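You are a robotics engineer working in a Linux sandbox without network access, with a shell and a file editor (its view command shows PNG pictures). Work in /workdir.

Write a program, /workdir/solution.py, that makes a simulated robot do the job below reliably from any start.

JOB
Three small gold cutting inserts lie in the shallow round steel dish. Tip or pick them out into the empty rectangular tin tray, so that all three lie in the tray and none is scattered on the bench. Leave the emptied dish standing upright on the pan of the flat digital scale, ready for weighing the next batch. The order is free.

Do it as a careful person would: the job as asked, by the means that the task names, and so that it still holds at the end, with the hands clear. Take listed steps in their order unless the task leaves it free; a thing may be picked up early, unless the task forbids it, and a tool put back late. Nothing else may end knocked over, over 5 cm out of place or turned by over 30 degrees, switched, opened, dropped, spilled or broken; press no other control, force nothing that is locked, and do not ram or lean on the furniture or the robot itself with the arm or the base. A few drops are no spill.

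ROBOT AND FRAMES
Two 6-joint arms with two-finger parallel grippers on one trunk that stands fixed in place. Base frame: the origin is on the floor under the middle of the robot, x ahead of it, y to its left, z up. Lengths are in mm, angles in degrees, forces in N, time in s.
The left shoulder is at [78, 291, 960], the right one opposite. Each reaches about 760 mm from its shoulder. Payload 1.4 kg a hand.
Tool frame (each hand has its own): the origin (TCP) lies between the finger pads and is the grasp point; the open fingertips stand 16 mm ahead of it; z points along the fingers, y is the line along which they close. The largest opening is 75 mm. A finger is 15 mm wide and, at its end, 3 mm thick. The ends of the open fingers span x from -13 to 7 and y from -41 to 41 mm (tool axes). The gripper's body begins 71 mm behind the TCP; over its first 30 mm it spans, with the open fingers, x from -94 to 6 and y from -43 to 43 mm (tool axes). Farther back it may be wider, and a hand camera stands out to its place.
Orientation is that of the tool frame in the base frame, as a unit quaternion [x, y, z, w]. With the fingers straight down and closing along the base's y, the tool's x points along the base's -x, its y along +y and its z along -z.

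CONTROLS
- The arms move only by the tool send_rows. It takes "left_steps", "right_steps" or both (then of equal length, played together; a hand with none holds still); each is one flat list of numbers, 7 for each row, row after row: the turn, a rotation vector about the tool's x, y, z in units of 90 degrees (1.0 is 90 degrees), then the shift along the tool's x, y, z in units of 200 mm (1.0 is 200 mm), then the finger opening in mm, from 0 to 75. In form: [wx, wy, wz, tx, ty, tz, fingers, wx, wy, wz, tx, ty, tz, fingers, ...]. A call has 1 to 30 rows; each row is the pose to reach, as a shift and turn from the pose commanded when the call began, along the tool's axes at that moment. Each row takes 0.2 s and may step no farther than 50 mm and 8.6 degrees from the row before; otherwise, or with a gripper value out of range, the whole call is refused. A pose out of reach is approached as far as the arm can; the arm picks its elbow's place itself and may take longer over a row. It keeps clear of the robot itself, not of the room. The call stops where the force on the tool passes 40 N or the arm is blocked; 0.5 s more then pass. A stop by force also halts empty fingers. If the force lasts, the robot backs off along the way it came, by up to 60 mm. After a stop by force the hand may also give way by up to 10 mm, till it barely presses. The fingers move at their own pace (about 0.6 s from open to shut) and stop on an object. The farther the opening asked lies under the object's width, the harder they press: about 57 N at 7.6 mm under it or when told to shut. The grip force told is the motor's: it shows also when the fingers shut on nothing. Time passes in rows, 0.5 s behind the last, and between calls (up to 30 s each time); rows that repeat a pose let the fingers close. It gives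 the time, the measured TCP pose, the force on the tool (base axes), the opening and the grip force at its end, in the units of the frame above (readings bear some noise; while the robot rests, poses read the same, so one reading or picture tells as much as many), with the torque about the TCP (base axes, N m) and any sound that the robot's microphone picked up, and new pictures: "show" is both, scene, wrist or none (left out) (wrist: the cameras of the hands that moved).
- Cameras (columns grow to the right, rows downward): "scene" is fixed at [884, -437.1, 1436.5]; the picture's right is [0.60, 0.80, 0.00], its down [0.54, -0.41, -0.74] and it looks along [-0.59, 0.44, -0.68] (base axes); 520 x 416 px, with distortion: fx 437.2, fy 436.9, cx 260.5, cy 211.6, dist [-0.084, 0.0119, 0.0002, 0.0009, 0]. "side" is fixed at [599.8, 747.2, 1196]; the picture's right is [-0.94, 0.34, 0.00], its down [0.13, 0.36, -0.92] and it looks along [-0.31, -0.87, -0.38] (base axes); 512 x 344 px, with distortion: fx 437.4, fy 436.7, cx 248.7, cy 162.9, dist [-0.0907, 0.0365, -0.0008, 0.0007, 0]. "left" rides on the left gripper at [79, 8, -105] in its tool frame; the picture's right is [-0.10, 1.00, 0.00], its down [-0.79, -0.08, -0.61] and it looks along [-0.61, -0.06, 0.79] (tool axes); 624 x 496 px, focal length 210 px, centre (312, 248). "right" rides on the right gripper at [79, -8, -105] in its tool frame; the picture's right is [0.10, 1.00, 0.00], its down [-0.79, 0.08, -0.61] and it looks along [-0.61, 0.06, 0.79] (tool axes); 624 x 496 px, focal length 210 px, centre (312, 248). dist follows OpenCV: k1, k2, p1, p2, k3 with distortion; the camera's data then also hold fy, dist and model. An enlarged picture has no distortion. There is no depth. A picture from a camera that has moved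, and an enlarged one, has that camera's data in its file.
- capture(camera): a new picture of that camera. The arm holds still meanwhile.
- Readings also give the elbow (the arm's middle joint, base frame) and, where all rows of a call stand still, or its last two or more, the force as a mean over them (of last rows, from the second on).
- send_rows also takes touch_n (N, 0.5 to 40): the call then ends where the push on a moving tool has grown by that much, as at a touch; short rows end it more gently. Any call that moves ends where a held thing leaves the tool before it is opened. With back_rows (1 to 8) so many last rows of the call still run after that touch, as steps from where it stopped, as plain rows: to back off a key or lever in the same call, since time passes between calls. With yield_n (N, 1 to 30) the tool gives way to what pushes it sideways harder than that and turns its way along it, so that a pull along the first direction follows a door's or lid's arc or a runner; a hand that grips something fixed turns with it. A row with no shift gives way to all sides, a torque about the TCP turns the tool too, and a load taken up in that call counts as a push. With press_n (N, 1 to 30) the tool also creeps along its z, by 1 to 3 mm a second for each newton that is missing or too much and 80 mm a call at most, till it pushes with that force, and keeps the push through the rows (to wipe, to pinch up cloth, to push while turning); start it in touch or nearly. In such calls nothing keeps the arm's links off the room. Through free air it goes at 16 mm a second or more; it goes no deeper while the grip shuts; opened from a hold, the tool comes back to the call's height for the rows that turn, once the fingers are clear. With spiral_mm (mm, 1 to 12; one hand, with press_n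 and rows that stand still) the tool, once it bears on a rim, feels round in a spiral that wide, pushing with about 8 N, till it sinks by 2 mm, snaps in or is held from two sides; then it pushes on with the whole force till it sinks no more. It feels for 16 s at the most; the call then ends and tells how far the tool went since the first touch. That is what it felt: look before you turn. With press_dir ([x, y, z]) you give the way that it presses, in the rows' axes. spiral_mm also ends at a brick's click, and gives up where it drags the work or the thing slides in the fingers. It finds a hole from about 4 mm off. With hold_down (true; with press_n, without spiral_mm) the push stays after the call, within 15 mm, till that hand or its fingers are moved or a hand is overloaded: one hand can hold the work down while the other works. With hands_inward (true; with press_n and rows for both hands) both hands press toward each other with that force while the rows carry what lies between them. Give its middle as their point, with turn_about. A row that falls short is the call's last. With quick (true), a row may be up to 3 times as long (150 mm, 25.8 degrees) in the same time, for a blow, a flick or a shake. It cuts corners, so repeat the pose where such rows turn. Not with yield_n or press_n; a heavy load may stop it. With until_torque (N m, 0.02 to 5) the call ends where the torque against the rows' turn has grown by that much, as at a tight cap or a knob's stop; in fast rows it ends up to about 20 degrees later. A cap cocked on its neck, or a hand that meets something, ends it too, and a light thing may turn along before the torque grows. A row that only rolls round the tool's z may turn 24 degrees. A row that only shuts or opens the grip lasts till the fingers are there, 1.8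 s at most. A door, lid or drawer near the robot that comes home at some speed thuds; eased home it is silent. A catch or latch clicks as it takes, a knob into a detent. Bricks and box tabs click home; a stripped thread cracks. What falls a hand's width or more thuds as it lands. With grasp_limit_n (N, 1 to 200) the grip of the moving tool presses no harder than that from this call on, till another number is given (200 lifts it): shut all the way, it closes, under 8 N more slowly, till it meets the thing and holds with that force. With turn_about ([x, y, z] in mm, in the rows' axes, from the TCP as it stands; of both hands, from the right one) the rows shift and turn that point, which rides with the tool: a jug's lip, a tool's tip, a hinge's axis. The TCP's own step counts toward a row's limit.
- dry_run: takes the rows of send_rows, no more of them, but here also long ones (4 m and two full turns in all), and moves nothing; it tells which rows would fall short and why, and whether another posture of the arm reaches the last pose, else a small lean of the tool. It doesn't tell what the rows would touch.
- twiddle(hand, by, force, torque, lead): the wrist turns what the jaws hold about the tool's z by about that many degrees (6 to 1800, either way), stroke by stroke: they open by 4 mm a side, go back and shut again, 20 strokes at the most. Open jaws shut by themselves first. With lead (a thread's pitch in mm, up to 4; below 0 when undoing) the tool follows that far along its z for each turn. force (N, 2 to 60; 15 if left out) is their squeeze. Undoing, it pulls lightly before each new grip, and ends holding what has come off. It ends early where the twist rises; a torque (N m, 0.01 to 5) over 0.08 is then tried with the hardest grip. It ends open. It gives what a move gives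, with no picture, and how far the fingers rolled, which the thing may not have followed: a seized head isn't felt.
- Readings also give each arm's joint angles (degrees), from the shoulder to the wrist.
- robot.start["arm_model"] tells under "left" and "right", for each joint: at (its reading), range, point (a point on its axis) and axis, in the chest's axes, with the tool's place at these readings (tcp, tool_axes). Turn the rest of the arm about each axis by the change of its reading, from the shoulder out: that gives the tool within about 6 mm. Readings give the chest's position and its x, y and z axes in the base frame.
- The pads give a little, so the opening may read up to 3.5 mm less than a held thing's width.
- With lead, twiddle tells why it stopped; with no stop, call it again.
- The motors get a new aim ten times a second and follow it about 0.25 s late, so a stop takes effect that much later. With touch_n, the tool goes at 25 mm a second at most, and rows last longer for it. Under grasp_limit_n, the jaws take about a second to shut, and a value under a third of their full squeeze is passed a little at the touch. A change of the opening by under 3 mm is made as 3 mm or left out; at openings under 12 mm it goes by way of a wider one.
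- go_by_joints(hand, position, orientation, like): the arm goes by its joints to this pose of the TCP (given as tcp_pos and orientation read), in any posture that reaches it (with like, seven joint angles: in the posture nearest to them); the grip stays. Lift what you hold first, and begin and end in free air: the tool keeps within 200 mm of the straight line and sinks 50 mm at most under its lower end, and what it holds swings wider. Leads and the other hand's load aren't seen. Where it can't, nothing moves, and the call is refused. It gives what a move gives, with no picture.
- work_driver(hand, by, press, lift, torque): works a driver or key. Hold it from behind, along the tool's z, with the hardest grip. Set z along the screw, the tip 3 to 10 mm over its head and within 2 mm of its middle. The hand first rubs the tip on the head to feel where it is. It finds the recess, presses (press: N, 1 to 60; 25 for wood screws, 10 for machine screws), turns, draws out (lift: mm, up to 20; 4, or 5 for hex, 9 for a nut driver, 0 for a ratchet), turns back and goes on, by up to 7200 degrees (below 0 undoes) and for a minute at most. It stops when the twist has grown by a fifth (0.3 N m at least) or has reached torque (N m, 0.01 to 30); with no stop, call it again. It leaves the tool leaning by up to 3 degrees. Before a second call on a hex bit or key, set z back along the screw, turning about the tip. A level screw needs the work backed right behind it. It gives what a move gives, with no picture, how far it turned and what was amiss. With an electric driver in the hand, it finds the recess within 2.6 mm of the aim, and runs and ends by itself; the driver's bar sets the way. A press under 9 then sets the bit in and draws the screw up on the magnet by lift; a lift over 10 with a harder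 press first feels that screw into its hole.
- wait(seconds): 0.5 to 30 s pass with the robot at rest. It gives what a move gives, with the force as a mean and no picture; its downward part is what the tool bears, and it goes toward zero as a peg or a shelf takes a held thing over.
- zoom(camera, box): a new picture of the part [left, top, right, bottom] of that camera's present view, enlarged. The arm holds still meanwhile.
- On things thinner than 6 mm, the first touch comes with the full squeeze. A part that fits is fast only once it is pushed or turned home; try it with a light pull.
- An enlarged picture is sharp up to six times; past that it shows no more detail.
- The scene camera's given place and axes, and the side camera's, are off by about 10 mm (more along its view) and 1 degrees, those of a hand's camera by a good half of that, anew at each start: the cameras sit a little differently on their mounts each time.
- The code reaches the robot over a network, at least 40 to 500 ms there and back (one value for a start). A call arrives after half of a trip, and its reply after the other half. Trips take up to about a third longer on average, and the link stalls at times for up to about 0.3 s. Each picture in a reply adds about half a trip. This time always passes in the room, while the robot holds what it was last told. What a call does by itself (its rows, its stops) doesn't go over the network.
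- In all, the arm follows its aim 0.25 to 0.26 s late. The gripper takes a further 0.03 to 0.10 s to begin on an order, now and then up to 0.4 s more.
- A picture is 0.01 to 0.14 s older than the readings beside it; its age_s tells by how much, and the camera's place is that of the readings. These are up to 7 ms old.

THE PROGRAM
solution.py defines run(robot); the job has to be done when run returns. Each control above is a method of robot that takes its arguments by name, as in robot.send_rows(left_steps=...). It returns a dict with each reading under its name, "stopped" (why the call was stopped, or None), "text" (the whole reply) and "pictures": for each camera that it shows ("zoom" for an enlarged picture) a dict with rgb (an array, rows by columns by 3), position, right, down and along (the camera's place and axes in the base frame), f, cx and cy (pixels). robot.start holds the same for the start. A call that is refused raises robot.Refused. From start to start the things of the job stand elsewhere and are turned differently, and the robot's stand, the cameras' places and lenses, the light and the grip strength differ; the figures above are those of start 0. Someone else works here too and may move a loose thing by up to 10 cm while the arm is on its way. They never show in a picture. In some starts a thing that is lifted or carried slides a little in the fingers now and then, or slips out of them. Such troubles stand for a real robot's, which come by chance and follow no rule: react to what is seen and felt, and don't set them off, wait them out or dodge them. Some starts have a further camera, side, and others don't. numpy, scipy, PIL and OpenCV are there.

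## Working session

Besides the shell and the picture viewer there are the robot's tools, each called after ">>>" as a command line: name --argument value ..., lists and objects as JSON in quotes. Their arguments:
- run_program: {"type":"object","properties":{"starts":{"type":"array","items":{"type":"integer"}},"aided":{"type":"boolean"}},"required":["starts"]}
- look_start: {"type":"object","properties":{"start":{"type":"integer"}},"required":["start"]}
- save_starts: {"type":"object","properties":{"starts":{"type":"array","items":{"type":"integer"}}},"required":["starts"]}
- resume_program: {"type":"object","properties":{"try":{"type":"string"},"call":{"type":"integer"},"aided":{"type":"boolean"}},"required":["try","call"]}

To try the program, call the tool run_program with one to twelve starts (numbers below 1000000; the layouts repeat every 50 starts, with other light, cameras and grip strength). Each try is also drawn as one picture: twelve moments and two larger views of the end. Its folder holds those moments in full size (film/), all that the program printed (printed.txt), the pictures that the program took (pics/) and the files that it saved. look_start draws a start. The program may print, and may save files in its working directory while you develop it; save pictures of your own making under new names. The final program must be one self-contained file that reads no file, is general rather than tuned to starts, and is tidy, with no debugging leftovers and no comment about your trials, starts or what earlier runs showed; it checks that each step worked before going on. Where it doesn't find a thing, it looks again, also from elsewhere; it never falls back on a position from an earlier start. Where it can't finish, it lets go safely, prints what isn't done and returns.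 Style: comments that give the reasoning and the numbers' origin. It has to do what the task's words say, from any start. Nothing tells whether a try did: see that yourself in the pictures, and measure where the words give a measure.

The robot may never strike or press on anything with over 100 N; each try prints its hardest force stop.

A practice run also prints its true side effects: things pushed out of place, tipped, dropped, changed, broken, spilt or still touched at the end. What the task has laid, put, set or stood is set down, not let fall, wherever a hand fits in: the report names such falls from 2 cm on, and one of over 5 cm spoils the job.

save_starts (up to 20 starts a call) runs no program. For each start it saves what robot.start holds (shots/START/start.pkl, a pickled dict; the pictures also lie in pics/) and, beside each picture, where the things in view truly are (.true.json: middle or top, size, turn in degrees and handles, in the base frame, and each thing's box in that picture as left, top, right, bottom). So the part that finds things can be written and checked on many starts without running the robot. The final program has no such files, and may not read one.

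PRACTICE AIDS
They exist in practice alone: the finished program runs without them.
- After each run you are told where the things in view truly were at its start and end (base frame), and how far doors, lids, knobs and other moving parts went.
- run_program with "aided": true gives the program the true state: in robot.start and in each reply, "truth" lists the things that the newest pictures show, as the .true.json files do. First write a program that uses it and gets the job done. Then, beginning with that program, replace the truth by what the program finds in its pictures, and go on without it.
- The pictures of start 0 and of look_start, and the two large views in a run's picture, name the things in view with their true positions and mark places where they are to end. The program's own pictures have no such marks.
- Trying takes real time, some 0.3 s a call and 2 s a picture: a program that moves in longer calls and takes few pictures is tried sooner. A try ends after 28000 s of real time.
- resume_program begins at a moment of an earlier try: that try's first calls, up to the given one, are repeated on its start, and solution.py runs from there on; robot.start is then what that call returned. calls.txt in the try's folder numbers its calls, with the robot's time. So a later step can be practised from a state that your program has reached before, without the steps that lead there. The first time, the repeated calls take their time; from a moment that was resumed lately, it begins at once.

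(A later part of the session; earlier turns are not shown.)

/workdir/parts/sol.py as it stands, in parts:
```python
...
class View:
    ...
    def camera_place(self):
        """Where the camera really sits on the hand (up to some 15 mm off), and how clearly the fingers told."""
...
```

```bash
cd /workdir; cat parts/b_hand.py
```

```text
# ---------------------------------------------------------------- one arm

ELBOW_LEAST = 42        # the arm is straight at 19 degrees, and near that it neither lifts nor reads true


class Hand:
    """An arm with its gripper and camera. Places are those of the fingertips, corrected by what was seen."""

    def __init__(self, robot, side):
        self.robot, self.side = robot, side
        model, chest = robot.start['arm_model'][side], np.array(robot.start['chest position'])
        self.joints = [i for i, (low, high) in enumerate(model['range']) if high > low]
        self.home, self.limits, points, self.joint_axes = (
            np.array(model[key])[self.joints] for key in ('at', 'range', 'point', 'axis'))
        self.joint_points = points + chest
        self.shoulder = self.joint_points[0]
        self.home_axes = Rotation.from_matrix(np.transpose(model['tool_axes'])).as_matrix()
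        self.home_tip = model['tcp'] + chest + self.home_axes @ TIP
        self.skew, self.rise = np.eye(3), 0.    # true against read: the tool's turn, and its height
        self.clarity, self.levelled = 0, False
        self.read(robot.start)
        self.picture = robot.start['pictures'][side]
        self.mount = ((self.picture['position'] - self.tip) @ self.axes + TIP,
                      np.array([self.picture[key] for key in ('right', 'down', 'along')]) @ self.axes)
        self.opening = min(self.width, 75)
        # Friction leaves each joint short of its command by about this much, whichever way it last went.
        slack = np.array([0.15, 0.7, 0.5, 0.35, 0.2, 0.2])
        self.lag, self.rising = np.array([-slack, slack]), np.zeros(6, int)
        self.command = self.goal = self.farthest = self.angles

    def read(self, reply):
        self.angles = np.array(reply[self.side + '_joint angles'])[self.joints]
        self.read_axes = Rotation.from_quat(reply[self.side + '_orientation']).as_matrix()
        self.read_tip = reply[self.side + '_tcp_pos'] + self.read_axes @ TIP
        self.width = reply[self.side + '_width']

    @property
    def tip(self):
        return self.read_tip + self.rise * UP

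    @property
    def axes(self):
        return self.read_axes @ self.skew

    @property
    def holding(self):
        """Shut on nothing, the jaws read under 1 mm; on the dish's wall, the thinnest load, 2 mm or more."""
        return self.opening == 0 and self.width > 1.3

    def correct(self, view, error):
        view.tip, view.axes = view.corrected(error)
        self.skew, self.rise = self.read_axes.T @ view.axes, view.tip[2] - self.read_tip[2]
        self.levelled = True

    def forward(self, angles):
        """Tip, axes and Jacobian as they would be read; a radian of turn counts like 200 mm."""
        axes, shift, hinges, pivots = np.eye(3), np.zeros(3), [], []
        for axis, point, step in zip(self.joint_axes, self.joint_points, turn(self.joint_axes * (angles - self.home)[:, None])):
            hinges.append(axes @ axis)
            pivots.append(axes @ point + shift)
            shift, axes = shift + axes @ (point - step @ point), axes @ step
        tip = axes @ self.home_tip + shift
        return tip, axes @ self.home_axes, np.hstack([np.cross(hinges, tip - pivots), 200 * np.array(hinges)]).T

    def inverse(self, tip, axes, angles, fine=False):
        """Joint angles for a pose, and by how much they miss it. Fine: the elbow rests and the lean gives."""
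        weights, free = np.repeat([1, 0.1 if fine else 1], 3), np.array([1, 1, not fine, 1, 1, 1])
        for _ in range(40):
            at, facing, jacobian = self.forward(angles)
            miss = weights * np.r_[tip - at, 200 * np.radians(turn_of(axes @ facing.T))]
            jacobian = jacobian * weights[:, None] * free
            step = np.degrees(np.linalg.solve(jacobian.T @ jacobian + 30 * np.eye(6), jacobian.T @ miss))
            if np.abs(step).max() < 0.003:
                break
            angles = np.clip(angles + step * min(1, 20 / np.abs(step).max()), self.limits[:, 0] + 2, self.limits[:, 1] - 2)
            if not fine and angles[2] < ELBOW_LEAST:
                return self.inverse(tip, axes, np.r_[angles[:2], ELBOW_LEAST, angles[3:]], True)
        return angles, np.linalg.norm(miss)

    def bearing(self, point):
        return np.angle((point[:2] - self.shoulder[:2]) @ [1, 1j], deg=True)

    def reaches(self, tip, axes, elbow=52):
        """Whether a pose leaves room in the elbow and in the wrist, which ends at 88 degrees."""
        angles, miss = self.inverse(tip - self.rise * UP, axes @ self.skew.T, self.home)
        return miss < 1 and angles[2] > elbow and angles[3] < 84

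    def leaning(self, tip, least=20):
        """Tool axes for a place: headed away from the shoulder, with no more lean than its distance needs.

        Upright fingers reach only some 480 mm; past 40 degrees the camera comes too near the bench.
        """
        for lean in range(least, 41, 2):
            if self.reaches(tip, attitude(self.bearing(tip), lean)):
                break
        return attitude(self.bearing(tip), lean)

    def send(self, path, **options):
        """Play a path of joint angles. Gives whether it ran to its end."""
        tip, axes, _ = self.forward(self.command)
        rows = []
        for at, facing, _ in map(self.forward, path):
            shift = (at - facing @ TIP) - (tip - axes @ TIP)
            rows += [*turn_of(axes.T @ facing) / 90, *shift @ axes / 200, self.opening]
        reply = self.robot.send_rows(**{self.side + '_steps': [float(value) for value in rows]}, **options)
        self.read(reply)
        self.command = path[-1]
        if reply['stopped'] or 'out of reach' in reply['text']:
            self.command = self.goal = self.farthest = self.angles
            return False
        return True

    def drive(self, tip, axes, pace, fine):
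        """Go straight to a pose (as read), at pace mm a row, with each joint led by its lag.

        The elbow sticks the most and jumps when it turns back, so fine moves do without it.
        """
        free = np.array([1, 1, not fine, 1, 1, 1], bool)
        angles = np.where(free, self.goal, self.angles)
        start, facing, _ = self.forward(angles)
        shift, swing = tip - start, turn_of(axes @ facing.T)
        count = int(min(24, max(np.linalg.norm(shift), 5 * np.linalg.norm(swing)) / pace)) + 2
        lead, path = self.command - angles, []
        for row in range(1, 30):
            share = (1 - np.cos(np.pi * min(1, row / count))) / 2
            angles, _ = self.inverse(start + share * shift, turn(share * swing) @ facing, angles, fine)
            turned_back = ((angles - self.farthest) * (2 * self.rising - 1) < -0.12) & free
            self.rising = np.where(turned_back, 1 - self.rising, self.rising)
            self.farthest = np.where((angles - self.farthest) * (2 * self.rising - 1) > 0, angles, self.farthest)
            wanted = np.where(free, self.lag[self.rising, range(6)], lead)
            lead = lead + np.clip(wanted - lead, -0.6, 0.6)
            path.append(np.clip(angles + lead, self.limits[:, 0] + 0.3, self.limits[:, 1] - 0.3))
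            if row >= count and np.allclose(lead, wanted):
                break
        self.goal = angles
        return self.send(path)

    def move(self, tip, axes, opening=None):
        """A move through free air with no heavy load, from which the joints' lags are learnt."""
        self.opening = self.opening if opening is None else opening
        before = self.angles
        done = self.drive(tip - self.rise * UP, axes @ self.skew.T, 20, False)
        for joint in np.flatnonzero(done & ((self.angles - before) * (2 * self.rising - 1) > 1)):
            way = self.rising[joint], joint
            self.lag[way] += 0.3 * (self.command[joint] - self.angles[joint] - self.lag[way])
        return done

    def shift(self, by, swing=np.eye(3), pace=6, fine=True):
        """Shift and turn the goal, which keeps whatever sag or press there is."""
        tip, axes, _ = self.forward(np.r_[self.goal[:2], self.angles[2] if fine else self.goal[2], self.goal[3:]])
        return self.drive(tip + by, swing @ axes, pace, fine)

    def lift(self, z):
        self.shift(max(z - self.tip[2] + self.press, 0) * UP, pace=8)

    @property
    def press(self):
        """How far the goal lies under the tips: a push of about 0.7 N a mm, or (negative) a load's sag."""
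        return self.forward(self.angles)[0][2] - self.forward(np.r_[self.goal[:2], self.angles[2], self.goal[3:]])[0][2]

    def lower(self, spot):
        """Step down to a spot until the tips stall and bear no load. Gives whether that was at its height.

        The force reading is mostly friction, so a touch is told by the tips staying behind their goal.
        """
        trail, sunk, aside = [(0, self.tip[2])], 0, spot - self.tip
        while self.tip[2] > spot[2] - 12:
            step = np.clip(self.tip[2] - spot[2] - 6, 3, 12)
            if not self.shift(np.r_[aside[:2], -step], pace=4):
                return False
            sunk += step
            moving = trail[-1][1] - self.tip[2] > step / 2
            aside = (spot - self.tip) * (0.7 if moving else 0)
            trail.append((sunk, self.tip[2]))
            stall = max(sunk - then for then, z in trail if z - self.tip[2] < 1.5)
            there = self.tip[2] < spot[2] + 8
            if stall > (5.5 if there else 11) and self.press > 3 or stall > 38:
                return there
        return False

    def grip(self, opening, **options):
        self.opening = opening
        self.send([self.command] * 3, **options)

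    def look(self, points=None):
        """A new view: the whole picture, or the part that holds these points, enlarged up to six times."""
        if points is None:
            picture = self.robot.capture(camera=self.side)['pictures'][self.side]
        else:
            whole = np.array(self.picture['rgb'].shape[1::-1])
            pixels = View(self.picture, self.tip, self.axes, self.mount, self.width).pixels(points).reshape(-1, 2)
            size = whole * np.clip(((np.ptp(pixels, axis=0) + 30) / whole).max(), 1 / 6, 0.95)
            corner = np.clip((pixels.min(0) + pixels.max(0) - size) / 2, 0, whole - size)
            picture = self.robot.zoom(camera=self.side, box=[int(v) for v in (*corner, *corner + size)])['pictures']['zoom']
        return View(picture, self.tip, self.axes, self.mount, self.width)

    def overlook(self, spot, height):
        """Look at a spot from above. The camera sees past the fingers from 8 to 53 degrees off the vertical."""
        distance = apart(spot, self.shoulder)
        tip = np.r_[self.shoulder[:2], BENCH + height] + np.clip(distance - 0.6 * height, 230, 470) * unit(self.bearing(spot))
        self.move(tip, self.leaning(tip, 10 if distance < 380 else 20), None if self.holding else 60)
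        view = self.look()
        if self.clarity < 0.75:     # the black fingers score 0.85 in the shade, 0.5 to 0.65 in the sun
            place, clarity = view.camera_place()
            if clarity > max(self.clarity, 0.45):
                self.mount, self.clarity = (place, self.mount[1]), clarity
                view = self.look()
        return view

    def release(self, opening):
        """Let go, and rise till the tips are over the dish's rim or anything else that they were beside."""
        if self.holding:
            self.lift(self.tip[2])      # take the press off, or the opening fingers drag what is under them
        self.grip(opening)
        self.lift(self.tip[2] + 55)

    def park(self):
        """Set down whatever is still held, and go high up before the shoulder, out of the other hand's way."""
        if self.holding:
            self.lower(np.r_[self.tip[:2], BENCH])
            self.release(30)
        self.move(np.array([300, 350 * np.sign(self.shoulder[1]), BENCH + 200]), attitude(0, 10))
```

```bash
cd /workdir; sed -n 1,330p parts/c_job.py
```

```text
# ---------------------------------------------------------------- the job

INSERTS = 3
HOVER = BENCH + DISH_RIM + 22       # the tips clear the dish's rim even before their height is corrected
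# Places to look at, in turn, until a thing is found; each view covers about 250 mm around its place.
LOOKOUTS = {
    'dish': [(480, 0), (560, -120), (560, 120), (380, -80), (380, 80)],
    'tray': [(450, -270), (560, -200), (350, -330), (520, -420), (400, -100)],
    'scale': [(450, 200), (550, 130), (380, 280), (550, 300), (400, 60)],
}
# True outlines earn a support of 0.7 to 0.9; less for the scale, whose plate can mirror the bench's own tone.
LEAST_SUPPORT = {'dish': 0.68, 'tray': 0.62, 'scale': 0.56}
# The size of the error to expect in a view: tilt, tilt, height.
SURE, UNSURE, SLID = (1.5, 1.5, 5), (4, 4, 6), (6, 6, 10)


class Job:
    def __init__(self, robot):
        self.left, self.right = Hand(robot, 'left'), Hand(robot, 'right')
        self.poses, self.dish_up, self.dish_lifted = {}, UP, False
        self.pickup = None      # where the dish stood while it was emptied
        self.in_tray, self.on_pan = 0, False

    # ------------------------------------------------------------ looking

    def see(self, hand, view, name, near=None, reach=130, least=None):
        """Update a thing's pose, and the hand's own tilt and height, if the view shows it."""
        near = self.poses[name] if near is None else near
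        if name == 'dish' and self.dish_lifted:
            return self.see_dish(view, self.resting_places(near), reach, UNSURE)
        if name == 'scale':
            view.hide(np.vstack(SHAPES['dish'])[:, 0] @ tilted(self.dish_up).T + self.poses['dish'][:3])
        support, pose, error = view.search(name, near, reach, SURE if hand.levelled else UNSURE)
        if not hand.clarity or support < (least or LEAST_SUPPORT[name]):
            return False
        hand.correct(view, error)
        self.poses[name] = pose
        return True

    def resting_places(self, near):
        """How a dish that was let go may stand: on the bench, on the scale, or aslant over one of its edges."""
        level = [(np.r_[near[:2], z], UP) for z in (BENCH, BENCH + SCALE_TOP)]
        downhill = unit(self.poses['scale'][3] + np.arange(0, 360, 90))
        # With a foot of 45 mm radius over an 18 mm step, it leans by about 15 degrees and stands 11 mm high.
        return level + [(np.r_[near[:2], BENCH + 11], 0.97 * UP + 0.26 * way) for way in downhill]

    def see_dish(self, view, guesses, reach, doubt):
        """Update the dish's foot and tilt, if the view shows it near one of the guesses for them."""
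        support, foot, up = max((view.locate_dish(*guess, reach, doubt) for guess in guesses), key=lambda fit: fit[0])
        if support < 0.65:
            return False
        self.poses['dish'], self.dish_up = np.r_[foot, 0], up
        return True

    def find(self, hand, name):
        """Bring the camera over a thing: look where it was last seen, then all around, then again with more doubt."""
        spots = ([self.poses[name]] if name in self.poses else []) + [np.array([x, y, BENCH, 0]) for x, y in LOOKOUTS[name]]
        for _ in range(2):
            for spot in spots:
                for _ in range(3):
                    if not self.see(hand, hand.overlook(spot, 120 if hand.holding else 220), name, spot, 250):
                        break
                    if apart(self.poses[name], spot) < 60:      # else part of it may be out of the picture
                        return self.poses[name]
                    spot = self.poses[name]
            hand.levelled = False
        raise Trouble(f'the {name} was not found')

    def contents(self, hand, name):
        """The inserts in the dish or tray, from a close view; None if the thing is no longer seen there."""
        view = hand.look(outline(name, self.poses[name]))
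        if not self.see(hand, view, name):
            return None
        pose = self.poses[name]
        if name == 'dish':
            return view.inserts(pose, 62, pose[2] + DISH_FLOOR)
        inserts = view.inserts(pose, 110, pose[2] + TRAY_FLOOR)
        return inserts[outside(inserts, pose, TRAY_SIZE) < -2]

    def survey(self, hand, name):
        for _ in range(3):
            self.find(hand, name)
            if (inserts := self.contents(hand, name)) is not None:
                return inserts
        raise Trouble(f'the inside of the {name} could not be seen')

    # ------------------------------------------------------------ inserts

    def lost_inserts(self):
        """Search the bench along the way from dish to tray and around it, and the dish from other sides."""
        hand, dish, tray = self.right, self.pickup, self.poses['tray']
        middle = (dish + tray) / 2
        for spot in (middle, dish + [110, 0, 0, 0], tray, middle + [120, 0, 0, 0], middle - [100, 0, 0, 0]):
            view = hand.overlook(spot, 160)
            if not self.dish_lifted and apart(spot, dish) < 120:
                hidden = self.contents(hand, 'dish')
                if hidden is not None and len(hidden):
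                    return hidden
            for glint in view.inserts(spot, 250, BENCH):
                if outside(glint, tray, TRAY_SIZE) > 0:
                    close = hand.look(glint[:3] + 40 * unit(np.arange(0, 360, 90))).inserts(glint, 20, BENCH)
                    if len(close):
                        return close[:1]
        return []

    def insert_attitude(self, insert, others):
        """Tool axes that close on an insert's flats, clear of its neighbours and of the dish's wall."""
        hand, spot = self.right, insert[:3]

        def cost(heading):
            ends = spot + 16 * unit(heading + np.array([90, -90]))
            crowding = sum(np.maximum(16 - apart(ends, other), 0).sum() for other in others if apart(other, spot) > 1)
            if spot[2] > BENCH:     # the floor ends at 60 mm; the leaning fingers pass the rim 19 mm farther back
                crowding += np.maximum(apart(ends, self.poses['dish']) - 54, 0).sum()
                crowding += np.maximum(apart(ends - 19 * unit(heading), self.poses['dish']) - 68, 0).sum()
            return abs((heading - insert[3] + 45) % 90 - 45) + 0.25 * abs(heading - hand.bearing(spot)) + 4 * crowding

        for heading in sorted(hand.bearing(spot) + np.arange(-60, 61, 5), key=cost)[:12]:
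            for lean in range(20, 41, 2):
                if hand.reaches(np.r_[spot[:2], HOVER], attitude(heading, lean)):
                    return attitude(heading, lean)
        raise (DishOutOfReach if spot[2] > BENCH else Trouble)('an insert is out of reach')

    def pick(self, inserts):
        """Take one of these inserts. Gives whether it is held."""
        hand = self.right
        insert = min(inserts, key=lambda i: apart(i, hand.shoulder))
        for _ in range(3):
            hand.move(np.r_[insert[:2], HOVER], self.insert_attitude(insert, inserts), 28)
            if insert[2] > BENCH:
                inserts = self.contents(hand, 'dish')
            else:
                inserts = hand.look(insert[:3] + 60 * unit(np.arange(0, 360, 90))).inserts(insert, 60, BENCH)
            if inserts is None or not len(inserts):
                return False
            insert = min(inserts, key=lambda i: apart(i, hand.tip))
            if apart(insert, hand.tip) < 12:
                break
        else:
            return False
        # The tips' near corners touch first, with their middle 2 mm above the floor.
        spot = insert[:3] + 2 * UP
        for _ in range(3):
            if not hand.lower(spot):
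                break
            hand.rise += spot[2] - hand.tip[2]
            seen = hand.look(hand.tip + 30 * unit(np.arange(0, 360, 90))).inserts(hand.tip, 18, insert[2])
            if len(seen):       # else the near rim hides it, and the view from above has to do
                spot[:2] = min(seen, key=lambda i: apart(i, spot))[:2]
            # Pushed far by one finger, or nipped at a corner, an insert twists out of the 11 mm wide tips.
            across = (spot - hand.tip) @ hand.axes[:, 1]
            if abs(across) < 5 and apart(spot - across * hand.axes[:, 1], hand.tip) < 4:
                hand.grip(0, grasp_limit_n=20)
                break
            hand.lift(spot[2] + 22)
        hand.lift(HOVER - 4)
        return hand.holding

    def lay_in_tray(self):
        """Carry the held insert to a free place in the tray and put it down there, unless it slips on the way."""
        hand = self.right
        slots = np.array([[x, y, TRAY_FLOOR + 2] for x in range(-45, 46, 15) for y in (-12, 0, 12)])
        spot = self.poses['tray'][:3]
        for _ in range(6):
            tip = np.r_[spot[:2], BENCH + 48]       # low, so that a slip is a short fall
            hand.move(tip, hand.leaning(tip))
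            if not hand.holding:
                return
            inserts = self.contents(hand, 'tray')
            if inserts is None:
                spot = self.find(hand, 'tray')[:3]
                continue
            # Near the tray's middle, with room for the fingers beside the inserts that are there.
            free = placed(slots, self.poses['tray'])
            room = np.min([apart(free, other) for other in inserts] + [np.full(len(free), 28)], 0)
            spot = free[np.argmax(room - 0.1 * apart(free, self.poses['tray']) - 0.05 * apart(free, hand.tip))]
            if apart(spot, hand.tip) < 20:
                if hand.lower(spot) or not hand.holding:
                    return hand.release(22)
                hand.lift(HOVER)
        raise Trouble('an insert could not be set down in the tray')

    def gather_inserts(self):
        """Move inserts to the tray until all are seen there, or none is seen anywhere else."""
        hand = self.right
        for _ in range(12):
            inserts = []
            if not self.dish_lifted:
                inserts, self.pickup = self.survey(hand, 'dish'), self.poses['dish']
            if not len(inserts) or 'tray' not in self.poses:
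                self.in_tray = len(self.survey(hand, 'tray'))
            if not len(inserts) and self.in_tray < INSERTS:
                inserts = self.lost_inserts()
            if not len(inserts):
                return
            if self.pick(inserts):
                self.lay_in_tray()
        raise Trouble('an insert could not be picked up')

    # ------------------------------------------------------------ dish

    def pan(self):
        return placed(np.array([PAN_OFFSET, 0, SCALE_TOP]), self.poses['scale'])

    def wall(self, heading, above=0):
        """The place on the dish's wall to pinch: on a heading's left, 17 mm under the rim."""
        return self.poses['dish'][:3] + tilted(self.dish_up) @ (68 * unit(heading + 90) + (DISH_RIM - 17 + above) * UP)

    def wall_attitude(self, hand):
        """Heading and tool axes for the pinch, with elbow room left for the lift.

        Beside the dish, the lean that reach calls for runs along the wall; the cant follows the wall's flare.
        """
        for heading in hand.bearing(self.poses['dish']) + np.array([7, 20, 35]):
            for lean in range(20, 45, 2):
                axes = tilted(self.dish_up) @ attitude(heading, lean, -10)
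                if hand.reaches(self.wall(heading, 45), axes, elbow=62):
                    return heading, axes
        raise DishOutOfReach('the dish is out of reach')

    def follow_dish(self, hand, reach, doubt):
        return self.see_dish(hand.look(), [(self.poses['dish'], self.dish_up)], reach, doubt)

    def take_dish(self, hand):
        """Pinch the dish's wall. Gives whether it is held."""
        for _ in range(3):
            heading, axes = self.wall_attitude(hand)
            hand.move(self.wall(heading, 45), axes, 36)
            if not self.follow_dish(hand, 130, (4, 4, 10)):
                return False
            if apart(self.wall(heading, 45), hand.tip) < 12:
                break
        else:
            return False
        for above in (20, 0, 0):
            if np.linalg.norm(self.wall(heading, above) - hand.tip) > 2.5:
                hand.shift(self.wall(heading, above) - hand.tip)
        if self.follow_dish(hand, 30, SURE) and np.linalg.norm(self.wall(heading) - hand.tip) < 10:
            hand.grip(0, grasp_limit_n=200)
        if not hand.holding:
            hand.release(36)
        return hand.holding

    def move_dish(self, hand, by, swing=np.eye(3)):
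        """Move the hand, and see how the dish hangs in it then: it droops by 8 degrees, and may slide or slip out."""
        foot, up = (self.poses['dish'][:3] - hand.tip) @ hand.axes, self.dish_up @ hand.axes
        hand.shift(by, swing, 10, False)
        self.poses['dish'], self.dish_up = np.r_[hand.tip + hand.axes @ foot, 0], hand.axes @ up
        return hand.holding and self.follow_dish(hand, 30, SLID)

    def steer_dish(self, hand, goal, slack, swing=np.eye(3)):
        """Bring the held dish's foot to a goal, level. Gives whether it is seen there."""
        for _ in range(4):
            swing = swing @ tilted(self.dish_up).T
            if not self.move_dish(hand, goal - swing @ (self.poses['dish'][:3] - hand.tip) - hand.tip, swing):
                return False
            dish, swing = self.poses['dish'], np.eye(3)
            if apart(dish, goal) < slack and abs(dish[2] - goal[2]) < 6 and apart(self.dish_up, UP) < 0.06:
                return True
        return False

    def carry_to_pan(self, hand):
        """Bring the held dish just over the pan. Gives whether it got there."""
        self.dish_lifted, start = True, self.poses['dish']
        height = BENCH + SCALE_TOP + 18     # clear of the scale, yet a slip is a fall of under 5 cm
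        if not (self.move_dish(hand, 35 * UP) and self.steer_dish(hand, np.r_[start[:2], height], 25)):
            return False
        # Stop short of the pan and look whether the scale is still there: the display and the button show then.
        way = hand.bearing(self.pan())
        if not self.steer_dish(hand, np.r_[self.pan()[:2], height] - 45 * unit(way), 25, turn((way - hand.bearing(start)) * UP)):
            return False
        self.see(hand, hand.look(), 'scale', least=0.45)
        return self.steer_dish(hand, np.r_[self.pan()[:2], height - 5], 8)

    def stand_dish_on_pan(self):
        hand = self.left
        self.find(hand, 'dish')
        for _ in range(5):
            self.find(hand, 'scale')
            if self.take_dish(hand):
                rest = self.pan() if self.carry_to_pan(hand) else np.r_[self.poses['dish'][:2], BENCH]
                if hand.holding:
                    hand.lower(hand.tip + rest - self.poses['dish'][:3])
                hand.release(36)
            dish = self.find(hand, 'dish')
            if apart(dish, self.pan()) < 150:       # judge both from the same place
                self.see(hand, hand.look(), 'scale', least=0.45)
                self.on_pan = apart(dish, self.pan()) < 20
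            if self.on_pan:
                return
        raise Trouble('the dish could not be set on the pan')

    def draw_dish_nearer(self, hand):
        """Slide the dish over the bench, clear of tray and scale, to where both hands reach it."""
        self.find(hand, 'dish')
        if hand is self.left:
            self.find(hand, 'scale')
        if self.take_dish(hand):
            dish = self.poses['dish'][:3]
            shifts = (np.arange(0, 121, 20)[:, None, None] * unit(np.arange(0, 360, 10))).reshape(-1, 3)
            ways = dish + np.linspace(0, 1, 7)[:, None, None] * shifts
            room = np.minimum(*(outside(ways, self.poses[name], size) for name, size in (('tray', TRAY_SIZE), ('scale', SCALE_SIZE))))
            reach = np.maximum(apart(ways[-1], self.left.shoulder), apart(ways[-1], self.right.shoulder))
            clear = room.min(0) >= min(room[0, 0], 90)      # the rim's 73 mm and the finger outside it
            hand.shift(shifts[clear][reach[clear].argmin()], pace=5, fine=False)
            hand.release(36)

    # ------------------------------------------------------------ the whole

    def work(self, step, hand, other):
        """Do a step with one hand. If the dish was put too far from it, the other hand helps."""
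        try:
            step()
        except DishOutOfReach:
            hand.park()
            self.draw_dish_nearer(other)
            other.park()
            step()
        hand.park()

    def do(self):
        self.left.park()
        self.work(self.gather_inserts, self.right, self.left)
        self.work(self.stand_dish_on_pan, self.left, self.right)
        if self.in_tray < INSERTS:      # a lost insert may have lain hidden under the dish's flare
            self.work(self.gather_inserts, self.right, self.left)


def run(robot):
```

```bash
cd /workdir; sed -n 331,700p parts/c_job.py; cat parts/z_debug.py
```

```text
    job = Job(robot)
    try:
        job.do()
    except (Trouble, robot.Refused) as trouble:
        print('Stopped:', trouble)
        for hand in (job.left, job.right):
            hand.park()
    if job.in_tray < INSERTS:
        print(f'Not done: only {job.in_tray} of the {INSERTS} inserts were seen in the tray.')
    if not job.on_pan:
        print('Not done: the dish was not seen standing on the pan.')


import sys as _sys, io as _io, pickle as _pickle, time as _time, traceback as _tb
np.set_printoptions(precision=1, suppress=True, linewidth=200)
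_LOG = []; _N = [0]
def _f(x):
    if isinstance(x, (float, np.floating)): return '%.2f' % x
    if isinstance(x, np.ndarray): return 'R' if x.shape == (3, 3) else ('arr' if x.size > 20 else str(x).replace('\n', ''))
    if isinstance(x, (tuple, list)): return '(' + ','.join(map(_f, x)) + ')'
    if isinstance(x, (Hand, View)): return getattr(x, 'side', 'v')[0]
    return str(x)
def _wrap(cls, name, after=lambda s: '', pre=False):
    old = getattr(cls, name)
    def new(self, *a, **k):
        if pre: print('>', name, *map(_f, a))
        r = old(self, *a, **k)
        if cls is View: _LOG.append((name, {**self.__dict__, 'edges': None, 'free': self.free > 0}, a, r))
        print('#%d' % _N[0], name, *map(_f, a if name != 'see_dish' else ()), '->', _f(r), after(self), '[L%d]' % (len(_LOG) - 1) if cls is View else '')
        return r
    setattr(cls, name, new)
_h = lambda s: 'tip %s press %.1f w %.1f rise %.1f lean %.0f elb %.0f' % (s.tip, s.press, s.width, s.rise, np.degrees(np.arccos(-s.axes[2,2])), s.angles[2])
for _n in ('move', 'shift', 'lower', 'grip'): _wrap(Hand, _n, _h)
for _n in ('search', 'inserts', 'camera_place'): _wrap(View, _n)
for _n in ('pick', 'lay_in_tray', 'take_dish', 'steer_dish', 'carry_to_pan', 'lost_inserts', 'find', 'draw_dish_nearer'):
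    if hasattr(Job, _n): _wrap(Job, _n, pre=True)
_wrap(Job, 'see_dish', lambda s: 'foot %s up %s' % (s.poses['dish'][:3], np.degrees(s.dish_up[:2])))
class _Robot:
    def __init__(s, r): s.r = r; s.start = r.start; s.Refused = r.Refused
    def __getattr__(s, n):
        def call(**k):
            _N[0] += 1; o = getattr(s.r, n)(**k)
            if o.get('stopped') or 'out of reach' in o['text'] or 'ound' in o['text'].replace('round', ''): print('!!TEXT', o.get('stopped'), [l for l in o['text'].splitlines() if not l.startswith(('left_', 'right_', 'chest'))])
            return o
        return call
_run = run
def run(robot):
    old = _sys.stdout; _sys.stdout = buf = _io.StringIO(); t0 = _time.process_time()
    try: _run(_Robot(robot))
    except Exception: print('CRASH', _tb.format_exc())
    finally:
        _sys.stdout = old; text = buf.getvalue(); open('out.txt', 'w').write(text); _pickle.dump(_LOG, open('log.pkl', 'wb'))
        print('calls', _N[0], 'cpu %.0f' % (_time.process_time() - t0), 'picks', text.count('> pick'), 'takes', text.count('> take_dish'), 'stops', text.count('!!TEXT'))
        print(*[l for l in text.splitlines() if l.startswith(('Not done', 'Stopped', 'CRASH'))])
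```

```bash
cd /workdir; cat dev/exp1.py; cat dev/lv.py; ls runs/013_start163; cat runs/013_start163/out.txt | cut -c1-190 | head -120
```

```text
# experiment: weak grip slip stop, then drop of the dish on the scale's edge
import os
def _run(robot):
    print('cwd', os.getcwd())
    job = Job(robot); h = job.left
    job.right.park(); job.find(h, 'dish'); job.find(h, 'scale')
    old = Hand.grip
    Hand.grip = lambda s, o, **k: old(s, o, **({'grasp_limit_n': 1.5} if k else {}))
    job.take_dish(h)
    h.shift(60 * UP, pace=8)
    print('after weak lift', h.tip, h.width)
    for _ in range(2):
        h.send([h.command] * 3); print('hold', h.tip, h.press)
    h.move(h.tip + 60 * UP, h.axes, 36)
    Hand.grip = old
    job.find(h, 'dish'); job.find(h, 'scale')
    d = [10, 30, 50][int(abs(robot.start['left_tcp_pos'][0]) * 10) % 3]
    print('DROP at', d)
    job.take_dish(h); h.shift(35 * UP); dish = job.poses['dish']
    job.steer_dish(h, np.r_[dish[:2], 816], slack=25)
    goal = placed(np.array([20, -85 - d, 36]), job.poses['scale'])
    job.steer_dish(h, goal)
    h.grip(40); h.lift(h.tip[2] + 50)
    v = h.overlook(goal); v.search('dish', np.r_[goal[:2], 780, 0], 130, (1.5, 1.5, 5))
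    h.look(outline('dish', np.r_[goal[:2], 785, 0])).search('dish', np.r_[goal[:2], 780, 0], 130, (1.5, 1.5, 5))
    h.park()
import sys, pickle, numpy as np, cv2
sys.path.insert(0,'/workdir/parts')
import sol
from sol import *
def load(run):
    return pickle.load(open(f'/workdir/runs/{run}/log.pkl','rb'))
def mk(d):
    v=View.__new__(View); v.__dict__.update(d); v.free=d['free'].astype(np.float32); v.edges=edge_field(v.rgb)*v.free; return v
def draw(entry):
    name,d,a,r=entry; v=mk(d); im=v.rgb.copy()
    def dots(p,c,rad=1):
        for x,y in p.reshape(-1,2):
            if abs(x)<5000 and abs(y)<5000: cv2.circle(im,(int(round(x)),int(round(y))),rad,c,-1)
    if name=='search':
        dots(v.pixels(outline(a[0],r[1])[::2,0],r[2]),(255,0,0))
    if name=='inserts':
        for i in r: dots(v.pixels(i[:3]+4*UP),(255,0,255),3)
        dots(v.tool_pixels(finger_outline(v.opening)[::2,0]),(0,255,0))
        dots(v.tool_pixels(TIP),(0,255,255),3)
    return im
if __name__=='__main__':
    ims=[]
    for arg in sys.argv[2:]:
        run,ks=arg.split(':'); L=load(run)
        for k in ks.split(','):
            im=cv2.resize(draw(L[int(k)]),(520,414),interpolation=cv2.INTER_AREA); cv2.putText(im,f'{run} L{k}',(5,18),0,0.55,(255,255,0),2); ims.append(im)
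    n=min(3,len(ims))
    while len(ims)%n: ims.append(ims[0]*0)
    cv2.imwrite('/workdir/view/'+sys.argv[1]+'.png',np.vstack([np.hstack(ims[i:i+n]) for i in range(0,len(ims),n)])[...,::-1])
calls.txt
film
film.png
log.pkl
out.txt
pics
printed.txt
solution.py
#1 move [300. 350. 980.] R -> True tip [301.1 350.2 978.6] press -2.0 w 75.1 rise 0.0 lean 10 elb 106 
> find r dish
#2 move [ 372.6  -76.8 1000. ] R 60 -> True tip [372.4 -76.5 997.4] press -2.8 w 60.0 rise 0.0 lean 19 elb 79 
#3 camera_place -> ([  80.8   -8.2 -106.5],0.88)  [L0]
#4 search dish [480.   0. 780.   0.] 250 (4,4,6) -> (0.85,[533.4 -26.4 780.   -1.5],[ 1.9 -1.9  1.5])  [L1]
#4 find r dish -> [533.4 -26.4 780.   -1.5]  
#5 search dish [533.4 -26.4 780.   -1.5] 130 (1.50,1.50,5) -> (0.85,[527.7 -29.  780.   -5.8],[-0.4  0.6 -2.3])  [L2]
#5 inserts [527.7 -29.  780.   -5.8] 62 794.00 -> [[553.6 -28.6 794.   40.9] [515.2  -5.9 794.   42.5] [514.4 -49.6 794.   42.7]]  [L3]
> find r tray
#6 move [ 318.4 -280.2 1000. ] R 60 -> True tip [ 317.3 -280.5 1000.7] press 0.9 w 60.0 rise -0.8 lean 20 elb 106 
#7 search tray [ 450. -270.  780.    0.] 250 (1.50,1.50,5) -> (0.72,[ 557.9 -269.7  780.    27.4],[-0.5 -0.7  1.8])  [L4]
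#8 move [ 426.1 -277.7 1000. ] R 60 -> True tip [ 426.2 -278.7  999.6] press -1.5 w 60.0 rise 0.9 lean 20 elb 80 
#9 search tray [ 557.9 -269.7  780.    27.4] 250 (1.50,1.50,5) -> (0.85,[ 560.8 -270.5  780.    27.5],[-0.2 -0.1  0.8])  [L5]
#9 find r tray -> [ 560.8 -270.5  780.    27.5]  
#10 search tray [ 560.8 -270.5  780.    27.5] 130 (1.50,1.50,5) -> (0.84,[ 562.6 -269.7  780.    27.8],[ 0.5 -0.1 -0.6])  [L6]
#10 inserts [ 562.6 -269.7  780.    27.8] 110 784.00 -> []  [L7]
> pick [[553.6 -28.6 794.   40.9] [515.2  -5.9 794.   42.5] [514.4 -49.6 794.   42.7]]
#11 move [514.4 -49.6 844. ] R 28 -> True tip [514.7 -49.9 846.4] press -1.1 w 28.1 rise 1.1 lean 20 elb 52 
#12 search dish [527.7 -29.  780.   -5.8] 130 (1.50,1.50,5) -> (0.86,[529.9 -23.2 780.    3.2],[-0.3 -0.2 -1. ])  [L8]
#12 inserts [529.9 -23.2 780.    3.2] 62 794.00 -> [[556.8 -20.9 794.   43.8] [517.7   2.5 794.   44.8] [517.3 -42.  794.   43.8]]  [L9]
#13 shift [  2.6   7.9 -12. ] -> True tip [520.4 -40.8 832.6] press -0.4 w 28.1 rise 0.1 lean 21 elb 52 
#14 shift [ -2.2  -0.8 -12. ] -> True tip [518.2 -41.5 822.3] press 1.0 w 28.1 rise 0.1 lean 20 elb 52 
#15 shift [ -0.6  -0.3 -12. ] -> True tip [517.  -41.5 812.4] press 2.5 w 28.1 rise 0.1 lean 19 elb 52 
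#16 shift [  0.2  -0.3 -10.4] -> True tip [515.7 -42.1 799.4] press 1.0 w 28.1 rise 0.1 lean 18 elb 52 
#17 shift [ 1.1  0.1 -3. ] -> True tip [515.9 -42.3 797.4] press 1.3 w 28.1 rise 0.1 lean 18 elb 52 
#18 shift [ 1.   0.3 -3. ] -> True tip [519.3 -42.4 795.5] press 0.1 w 28.1 rise 0.1 lean 19 elb 51 
#19 shift [-1.4  0.3 -3. ] -> True tip [519.4 -40.9 795.2] press 2.4 w 28.1 rise 0.1 lean 19 elb 51 
#20 shift [-0. -0. -3.] -> True tip [519.3 -41.  795. ] press 6.3 w 28.1 rise 0.1 lean 19 elb 52 
#20 lower [517.3 -42.  796. ] -> True tip [519.3 -41.  795. ] press 6.3 w 28.1 rise 0.1 lean 19 elb 52 
#21 inserts [519.3 -41.  796. ] 18 794.00 -> [[516.4 -43.6 794.  -43.9]]  [L10]
#22 grip 0 -> None tip [520.5 -40.5 795.6] press 4.6 w 11.3 rise 1.1 lean 19 elb 51 
#23 shift [ 0.  0. 49.] -> True tip [514.6 -42.1 830.1] press -5.2 w 11.3 rise 1.1 lean 20 elb 52 
#23 pick [[553.6 -28.6 794.   40.9] [515.2  -5.9 794.   42.5] [514.4 -49.6 794.   42.7]] -> True  
> lay_in_tray
#24 move [ 562.6 -269.7  828. ] R -> True tip [ 560.3 -270.4  827. ] press 0.4 w 11.3 rise 1.1 lean 20 elb 65 
#25 search tray [ 562.6 -269.7  780.    27.8] 130 (1.50,1.50,5) -> (0.83,[ 562.2 -266.   780.    28. ],[ 0.2 -0.2  2.5])  [L11]
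#25 inserts [ 562.2 -266.   780.    28. ] 110 784.00 -> [[ 606.5 -263.7  784.     2. ]]  [L12]
#26 shift [  1.9   4.5 -12. ] -> True tip [ 566.9 -265.3  823.3] press 6.9 w 11.3 rise 3.6 lean 21 elb 65 
#27 shift [ -3.3  -0.5 -12. ] -> True tip [ 562.3 -264.5  806.1] press -0.7 w 11.3 rise 3.6 lean 19 elb 64 
#28 shift [ -0.1  -1.  -12. ] -> True tip [ 562.2 -266.4  795.8] press 1.5 w 11.3 rise 3.6 lean 18 elb 64 
#29 shift [-0.   0.3 -3.8] -> True tip [ 564.1 -266.4  794. ] press 3.1 w 11.3 rise 3.6 lean 19 elb 64 
#30 shift [-0.  0. -3.] -> True tip [ 563.1 -267.   787.8] press -1.6 w 11.3 rise 3.6 lean 18 elb 64 
#31 shift [-0.6  0.8 -3. ] -> True tip [ 564.  -265.3  787.8] press 1.6 w 11.3 rise 3.6 lean 18 elb 64 
#32 shift [-0. -0. -3.] -> True tip [ 564.  -265.   787.5] press 4.6 w 11.3 rise 3.6 lean 18 elb 64 
#32 lower [ 562.2 -266.   786. ] -> True tip [ 564.  -265.   787.5] press 4.6 w 11.3 rise 3.6 lean 18 elb 64 
#33 shift [0.  0.  4.6] -> True tip [ 562.7 -265.4  787.8] press 1.6 w 11.3 rise 3.6 lean 18 elb 64 
#34 grip 22 -> None tip [ 562.8 -265.2  788.1] press 1.6 w 22.3 rise 3.6 lean 18 elb 64 
#35 shift [ 0.   0.  56.6] -> True tip [ 560.2 -265.4  840. ] press -3.3 w 22.3 rise 3.6 lean 20 elb 64 
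#35 lay_in_tray -> None  
> find r dish
#36 move [ 416.2  -90.3 1000. ] R 60 -> True tip [416.9 -90.9 999. ] press -0.8 w 60.3 rise 3.6 lean 20 elb 65 
#37 search dish [529.9 -23.2 780.    3.2] 250 (1.50,1.50,5) -> (0.89,[534.3 -27.3 780.   -2.5],[-0.1  0.3 -0.9])  [L13]
#37 find r dish -> [534.3 -27.3 780.   -2.5]  
#38 search dish [534.3 -27.3 780.   -2.5] 130 (1.50,1.50,5) -> (0.86,[528.8 -29.2 780.   -5. ],[-0.2  0.9 -3.7])  [L14]
#38 inserts [528.8 -29.2 780.   -5. ] 62 794.00 -> [[554.4 -28.5 794.   41. ] [516.2  -5.6 794.   42.7]]  [L15]
> pick [[554.4 -28.5 794.   41. ] [516.2  -5.6 794.   42.7]]
#39 move [516.2  -5.6 844. ] R 28 -> True tip [516.2  -4.9 845.7] press -2.5 w 28.4 rise -1.0 lean 26 elb 57 
#40 search dish [528.8 -29.2 780.   -5. ] 130 (1.50,1.50,5) -> (0.85,[528.5 -22.9 780.    8.6],[-0.1 -0.2  2.1])  [L16]
#40 inserts [528.5 -22.9 780.    8.6] 62 794.00 -> [[554.2 -22.3 794.   41.5] [516.3   1.4 794.   42.5]]  [L17]
#41 shift [  0.2   6.3 -12. ] -> True tip [518.9   0.8 838.3] press -0.3 w 28.4 rise 1.1 lean 27 elb 57 
#42 shift [ -1.8   0.4 -12. ] -> True tip [516.6   2.8 825.6] press 3.6 w 28.4 rise 1.1 lean 26 elb 58 
#43 shift [ -0.2  -0.9 -12. ] -> True tip [516.6   2.2 815.8] press 9.4 w 28.4 rise 1.1 lean 26 elb 58 
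#44 shift [ -0.2  -0.5 -12. ] -> True tip [515.3   1.2 800.9] press 4.4 w 28.4 rise 1.1 lean 24 elb 58 
#45 shift [ 0.7  0.2 -3. ] -> True tip [516.5   0.  798.8] press 4.7 w 28.4 rise 1.1 lean 24 elb 58 
#46 shift [-0.1  1.  -3. ] -> True tip [516.7   0.8 796.4] press 6.3 w 28.4 rise 1.1 lean 24 elb 58 
#47 shift [-0.3  0.4 -3. ] -> True tip [516.9   2.7 795.9] press 6.5 w 28.4 rise 1.1 lean 25 elb 58 
#48 shift [-0. -0. -3.] -> True tip [516.7   2.9 795.8] press 9.6 w 28.4 rise 1.1 lean 25 elb 58 
#48 lower [516.3   1.4 796. ] -> True tip [516.7   2.9 795.8] press 9.6 w 28.4 rise 1.1 lean 25 elb 58 
#49 inserts [516.7   2.9 796. ] 18 794.00 -> [[516.7   1.6 794.  -43.2]]  [L18]
#50 grip 0 -> None tip [519.8   4.1 796. ] press 6.0 w 11.3 rise 1.3 lean 25 elb 57 
#51 shift [ 0.   0.  49.9] -> True tip [515.    1.3 831.9] press -6.0 w 11.3 rise 1.3 lean 26 elb 57 
#51 pick [[554.4 -28.5 794.   41. ] [516.2  -5.6 794.   42.7]] -> True  
> lay_in_tray
#52 move [ 562.2 -266.   828. ] R -> True tip [ 560.7 -265.3  827. ] press -0.6 w 11.3 rise 1.3 lean 20 elb 67 
#53 search tray [ 562.2 -266.   780.    28. ] 130 (1.50,1.50,5) -> (0.82,[ 561.9 -265.9  780.    27.9],[ 0.3 -0.4  2.4])  [L19]
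#53 inserts [ 561.9 -265.9  780.    27.9] 110 784.00 -> [[ 611.1 -257.2  784.     1.4] [ 560.2 -267.1  784.    -1.8]]  [L20]
#54 move [ 535.4 -279.9  828. ] R -> True tip [ 535.7 -278.9  827. ] press 0.0 w 11.3 rise 3.6 lean 20 elb 78 
#55 search tray [ 561.9 -265.9  780.    27.9] 130 (1.50,1.50,5) -> (0.80,[ 562.  -266.3  780.    28. ],[-0.  -0.1 -0. ])  [L21]
#55 inserts [ 562.  -266.3  780.    28. ] 110 784.00 -> [[ 583.1 -273.1  784.    -0.2] [ 560.3 -267.4  784.     0.5]]  [L22]
#56 shift [ -0.2  -1.4 -12. ] -> True tip [ 535.  -280.9  816.4] press 3.0 w 11.3 rise 3.6 lean 20 elb 78 
#57 shift [  0.3   0.4 -12. ] -> True tip [ 534.8 -281.9  804.8] press 3.6 w 11.3 rise 3.6 lean 19 elb 78 
#58 shift [  0.5   1.1 -12. ] -> True tip [ 533.6 -279.8  790.3] press 1.0 w 11.3 rise 3.6 lean 18 elb 78 
#59 shift [ 1.3 -0.4 -3. ] -> True tip [ 533.3 -280.6  788.4] press 1.6 w 11.3 rise 3.6 lean 18 elb 78 
#60 shift [ 1.5  0.2 -3. ] -> True tip [ 538.6 -279.1  788. ] press 4.5 w 11.3 rise 3.6 lean 19 elb 78 
#61 shift [-0. -0. -3.] -> True tip [ 538.7 -279.6  787.9] press 7.5 w 11.3 rise 3.6 lean 19 elb 78 
#61 lower [ 535.5 -280.3  786. ] -> True tip [ 538.7 -279.6  787.9] press 7.5 w 11.3 rise 3.6 lean 19 elb 78 
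#62 shift [0.  0.  7.5] -> True tip [ 537.  -279.4  789.1] press 0.6 w 11.3 rise 3.6 lean 19 elb 78 
#63 grip 22 -> None tip [ 536.8 -279.8  788.6] press 0.5 w 22.3 rise 3.6 lean 19 elb 78 
#64 shift [ 0.   0.  55.5] -> True tip [ 534.7 -280.5  841. ] press -2.6 w 22.3 rise 3.6 lean 21 elb 78 
#64 lay_in_tray -> None  
> find r dish
#65 move [ 414.9  -90.1 1000. ] R 60 -> True tip [412.2 -90.6 994.5] press 1.7 w 60.3 rise 3.6 lean 19 elb 68 
#66 search dish [528.5 -22.9 780.    8.6] 250 (1.50,1.50,5) -> (0.87,[534.2 -26.3 780.   -1.3],[-0.2  0.1 -0.2])  [L23]
#66 find r dish -> [534.2 -26.3 780.   -1.3]  
#67 search dish [534.2 -26.3 780.   -1.3] 130 (1.50,1.50,5) -> (0.86,[528.6 -29.  780.   -5.5],[-0.3  0.7 -3.6])  [L24]
#67 inserts [528.6 -29.  780.   -5.5] 62 794.00 -> [[554.3 -28.3 794.   40.4]]  [L25]
> pick [[554.3 -28.3 794.   40.4]]
#68 move [554.3 -28.3 844. ] R 28 -> True tip [556.  -27.8 850.3] press 10.7 w 28.4 rise -0.2 lean 31 elb 58 
#69 search dish [528.6 -29.  780.   -5.5] 130 (1.50,1.50,5) -> (0.84,[532.4 -23.5 780.   -0.8],[-0.2 -0.6  2.2])  [L26]
#69 inserts [532.4 -23.5 780.   -0.8] 62 794.00 -> [[557.9 -22.4 794.   43.7]]  [L27]
#70 shift [  1.9   5.5 -12. ] -> True tip [556.2 -23.3 834.3] press -0.9 w 28.4 rise 2.0 lean 31 elb 57 
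#71 shift [  1.2   0.6 -12. ] -> True tip [558.4 -21.7 824.9] press 6.3 w 28.4 rise 2.0 lean 31 elb 57 
#72 shift [ -0.4  -0.5 -12. ] -> True tip [558.8 -21.1 813.1] press 5.8 w 28.4 rise 2.0 lean 30 elb 57 
#73 shift [ -0.6  -0.9 -11.1] -> True tip [557.1 -23.2 796.9] press -1.9 w 28.4 rise 2.0 lean 29 elb 57 
#74 shift [ 0.6  0.6 -3. ] -> True tip [557.1 -22.8 796.6] press 1.1 w 28.4 rise 2.0 lean 29 elb 57 
#75 shift [ 0.  0. -3.] -> True tip [559.4 -21.7 797.2] press 2.7 w 28.4 rise 2.0 lean 29 elb 56 
#76 shift [-0. -0. -3.] -> True tip [559.9 -21.8 796.6] press 4.9 w 28.4 rise 2.0 lean 29 elb 56 
#76 lower [557.9 -22.4 796. ] -> True tip [559.9 -21.8 796.6] press 4.9 w 28.4 rise 2.0 lean 29 elb 56 
#77 inserts [559.9 -21.8 796. ] 18 794.00 -> [[556.6 -20.6 794.  -43.6]]  [L28]
#78 grip 0 -> None tip [561.8 -19.6 796.1] press 1.2 w 11.3 rise 1.4 lean 30 elb 56 
#79 shift [ 0.   0.  45.1] -> True tip [556.9 -23.2 832.3] press -4.7 w 11.3 rise 1.4 lean 30 elb 56 
#79 pick [[554.3 -28.3 794.   40.4]] -> True  
> lay_in_tray
#80 move [ 562.  -266.3  828. ] R -> True tip [ 563.7 -265.3  827.5] press -4.4 w 11.3 rise 1.4 lean 20 elb 66 
#81 search tray [ 562.  -266.3  780.    28. ] 130 (1.50,1.50,5) -> (0.82,[ 562.7 -265.5  780.    28. ],[ 0.2 -0.3  1.9])  [L29]
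#81 inserts [ 562.7 -265.5  780.    28. ] 110 784.00 -> [[ 613.5 -257.3  784.     1.6] [ 535.6 -281.2  784.    -2.9] [ 560.5 -266.9  784.    -2.3]]  [L30]
#82 move [ 583.6 -240.8  828. ] R -> True tip [ 583.2 -240.7  827.5] press -1.2 w 11.3 rise 3.3 lean 20 elb 53 
#83 search tray [ 562.7 -265.5  780.    28. ] 130 (1.50,1.50,5) -> (0.85,[ 563.  -261.8  780.    28. ],[ 0.5 -0.3 -1.7])  [L31]
#83 inserts [ 563.  -261.8  780.    28. ] 110 784.00 -> [[ 628.2 -231.3  784.     5.9] [ 558.9 -265.2  784.    -2.5] [ 534.3 -279.2  784.    -4.2]]  [L32]
#84 shift [  0.7   3.6 -12. ] -> True tip [ 585.6 -236.9  816.6] press -2.0 w 11.3 rise 1.6 lean 20 elb 52 
```

```bash
cd /workdir; python3 - <<'E'
import re,glob
S={}
for f in sorted(glob.glob('runs/013_*/out.txt')):
    for l in open(f):
        m=re.match(r'#\d+ search (\w+) (\[.*?\]) (\d+) \((.*?)\) -> \(([\d.]+)',l)
        if m:
            k=(m[1],m[3], 'own' if m[2].replace(' ','')=='[0.0.0.0.]' else '')
            S.setdefault(k,[]).append((float(m[5]),f[9:17]))
        m=re.match(r'#\d+ grip 0 .* w ([\d.]+)',l)
        if m: S.setdefault('w',[]).append((float(m[1]),f[9:17]))
        m=re.match(r'#\d+ camera_place.*\],([\d.]+)\)',l)
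        if m: S.setdefault('clar',[]).append((float(m[1]),f[9:17]))
for k,v in S.items():
    v.sort(); print(k,len(v),v[:5],'med',v[len(v)//2][0],'max',v[-1][0])
E
```

```text
clar 22 [(0.59, 'start214'), (0.61, 'start214'), (0.64, 'start214'), (0.76, 'start522'), (0.79, 'start214')] med 0.86 max 0.89
('dish', '250', '') 54 [(0.73, 'start214'), (0.74, 'start522'), (0.75, 'start163'), (0.75, 'start778'), (0.77, 'start369')] med 0.81 max 0.89
('dish', '130', '') 70 [(0.81, 'start778'), (0.82, 'start522'), (0.82, 'start624'), (0.82, 'start726'), (0.83, 'start214')] med 0.85 max 0.9
('tray', '250', '') 28 [(0.72, 'start163'), (0.72, 'start573'), (0.74, 'start420'), (0.79, 'start214'), (0.79, 'start675')] med 0.84 max 0.87
('tray', '130', '') 73 [(0.62, 'start420'), (0.74, 'start726'), (0.75, 'start726'), (0.79, 'start420'), (0.79, 'start522')] med 0.82 max 0.86
w 40 [(2.6, 'start522'), (3.0, 'start778'), (3.5, 'start214'), (3.6, 'start675'), (3.6, 'start726')] med 11.2 max 11.5
('scale', '250', '') 15 [(0.8, 'start163'), (0.81, 'start522'), (0.82, 'start214'), (0.82, 'start369'), (0.82, 'start522')] med 0.83 max 0.87
('dish', '130', 'own') 11 [(0.77, 'start214'), (0.78, 'start163'), (0.78, 'start369'), (0.78, 'start522'), (0.78, 'start624')] med 0.79 max 0.83
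('dish', '30', 'own') 54 [(0.71, 'start163'), (0.71, 'start369'), (0.72, 'start163'), (0.72, 'start369'), (0.73, 'start163')] med 0.77 max 0.83
('scale', '130', '') 20 [(0.39, 'start726'), (0.54, 'start573'), (0.67, 'start522'), (0.74, 'start369'), (0.74, 'start675')] med 0.85 max 0.89
('dish', '250', 'own') 60 [(0.55, 'start214'), (0.56, 'start369'), (0.58, 'start420'), (0.59, 'start214'), (0.59, 'start214')] med 0.75 max 0.82
```

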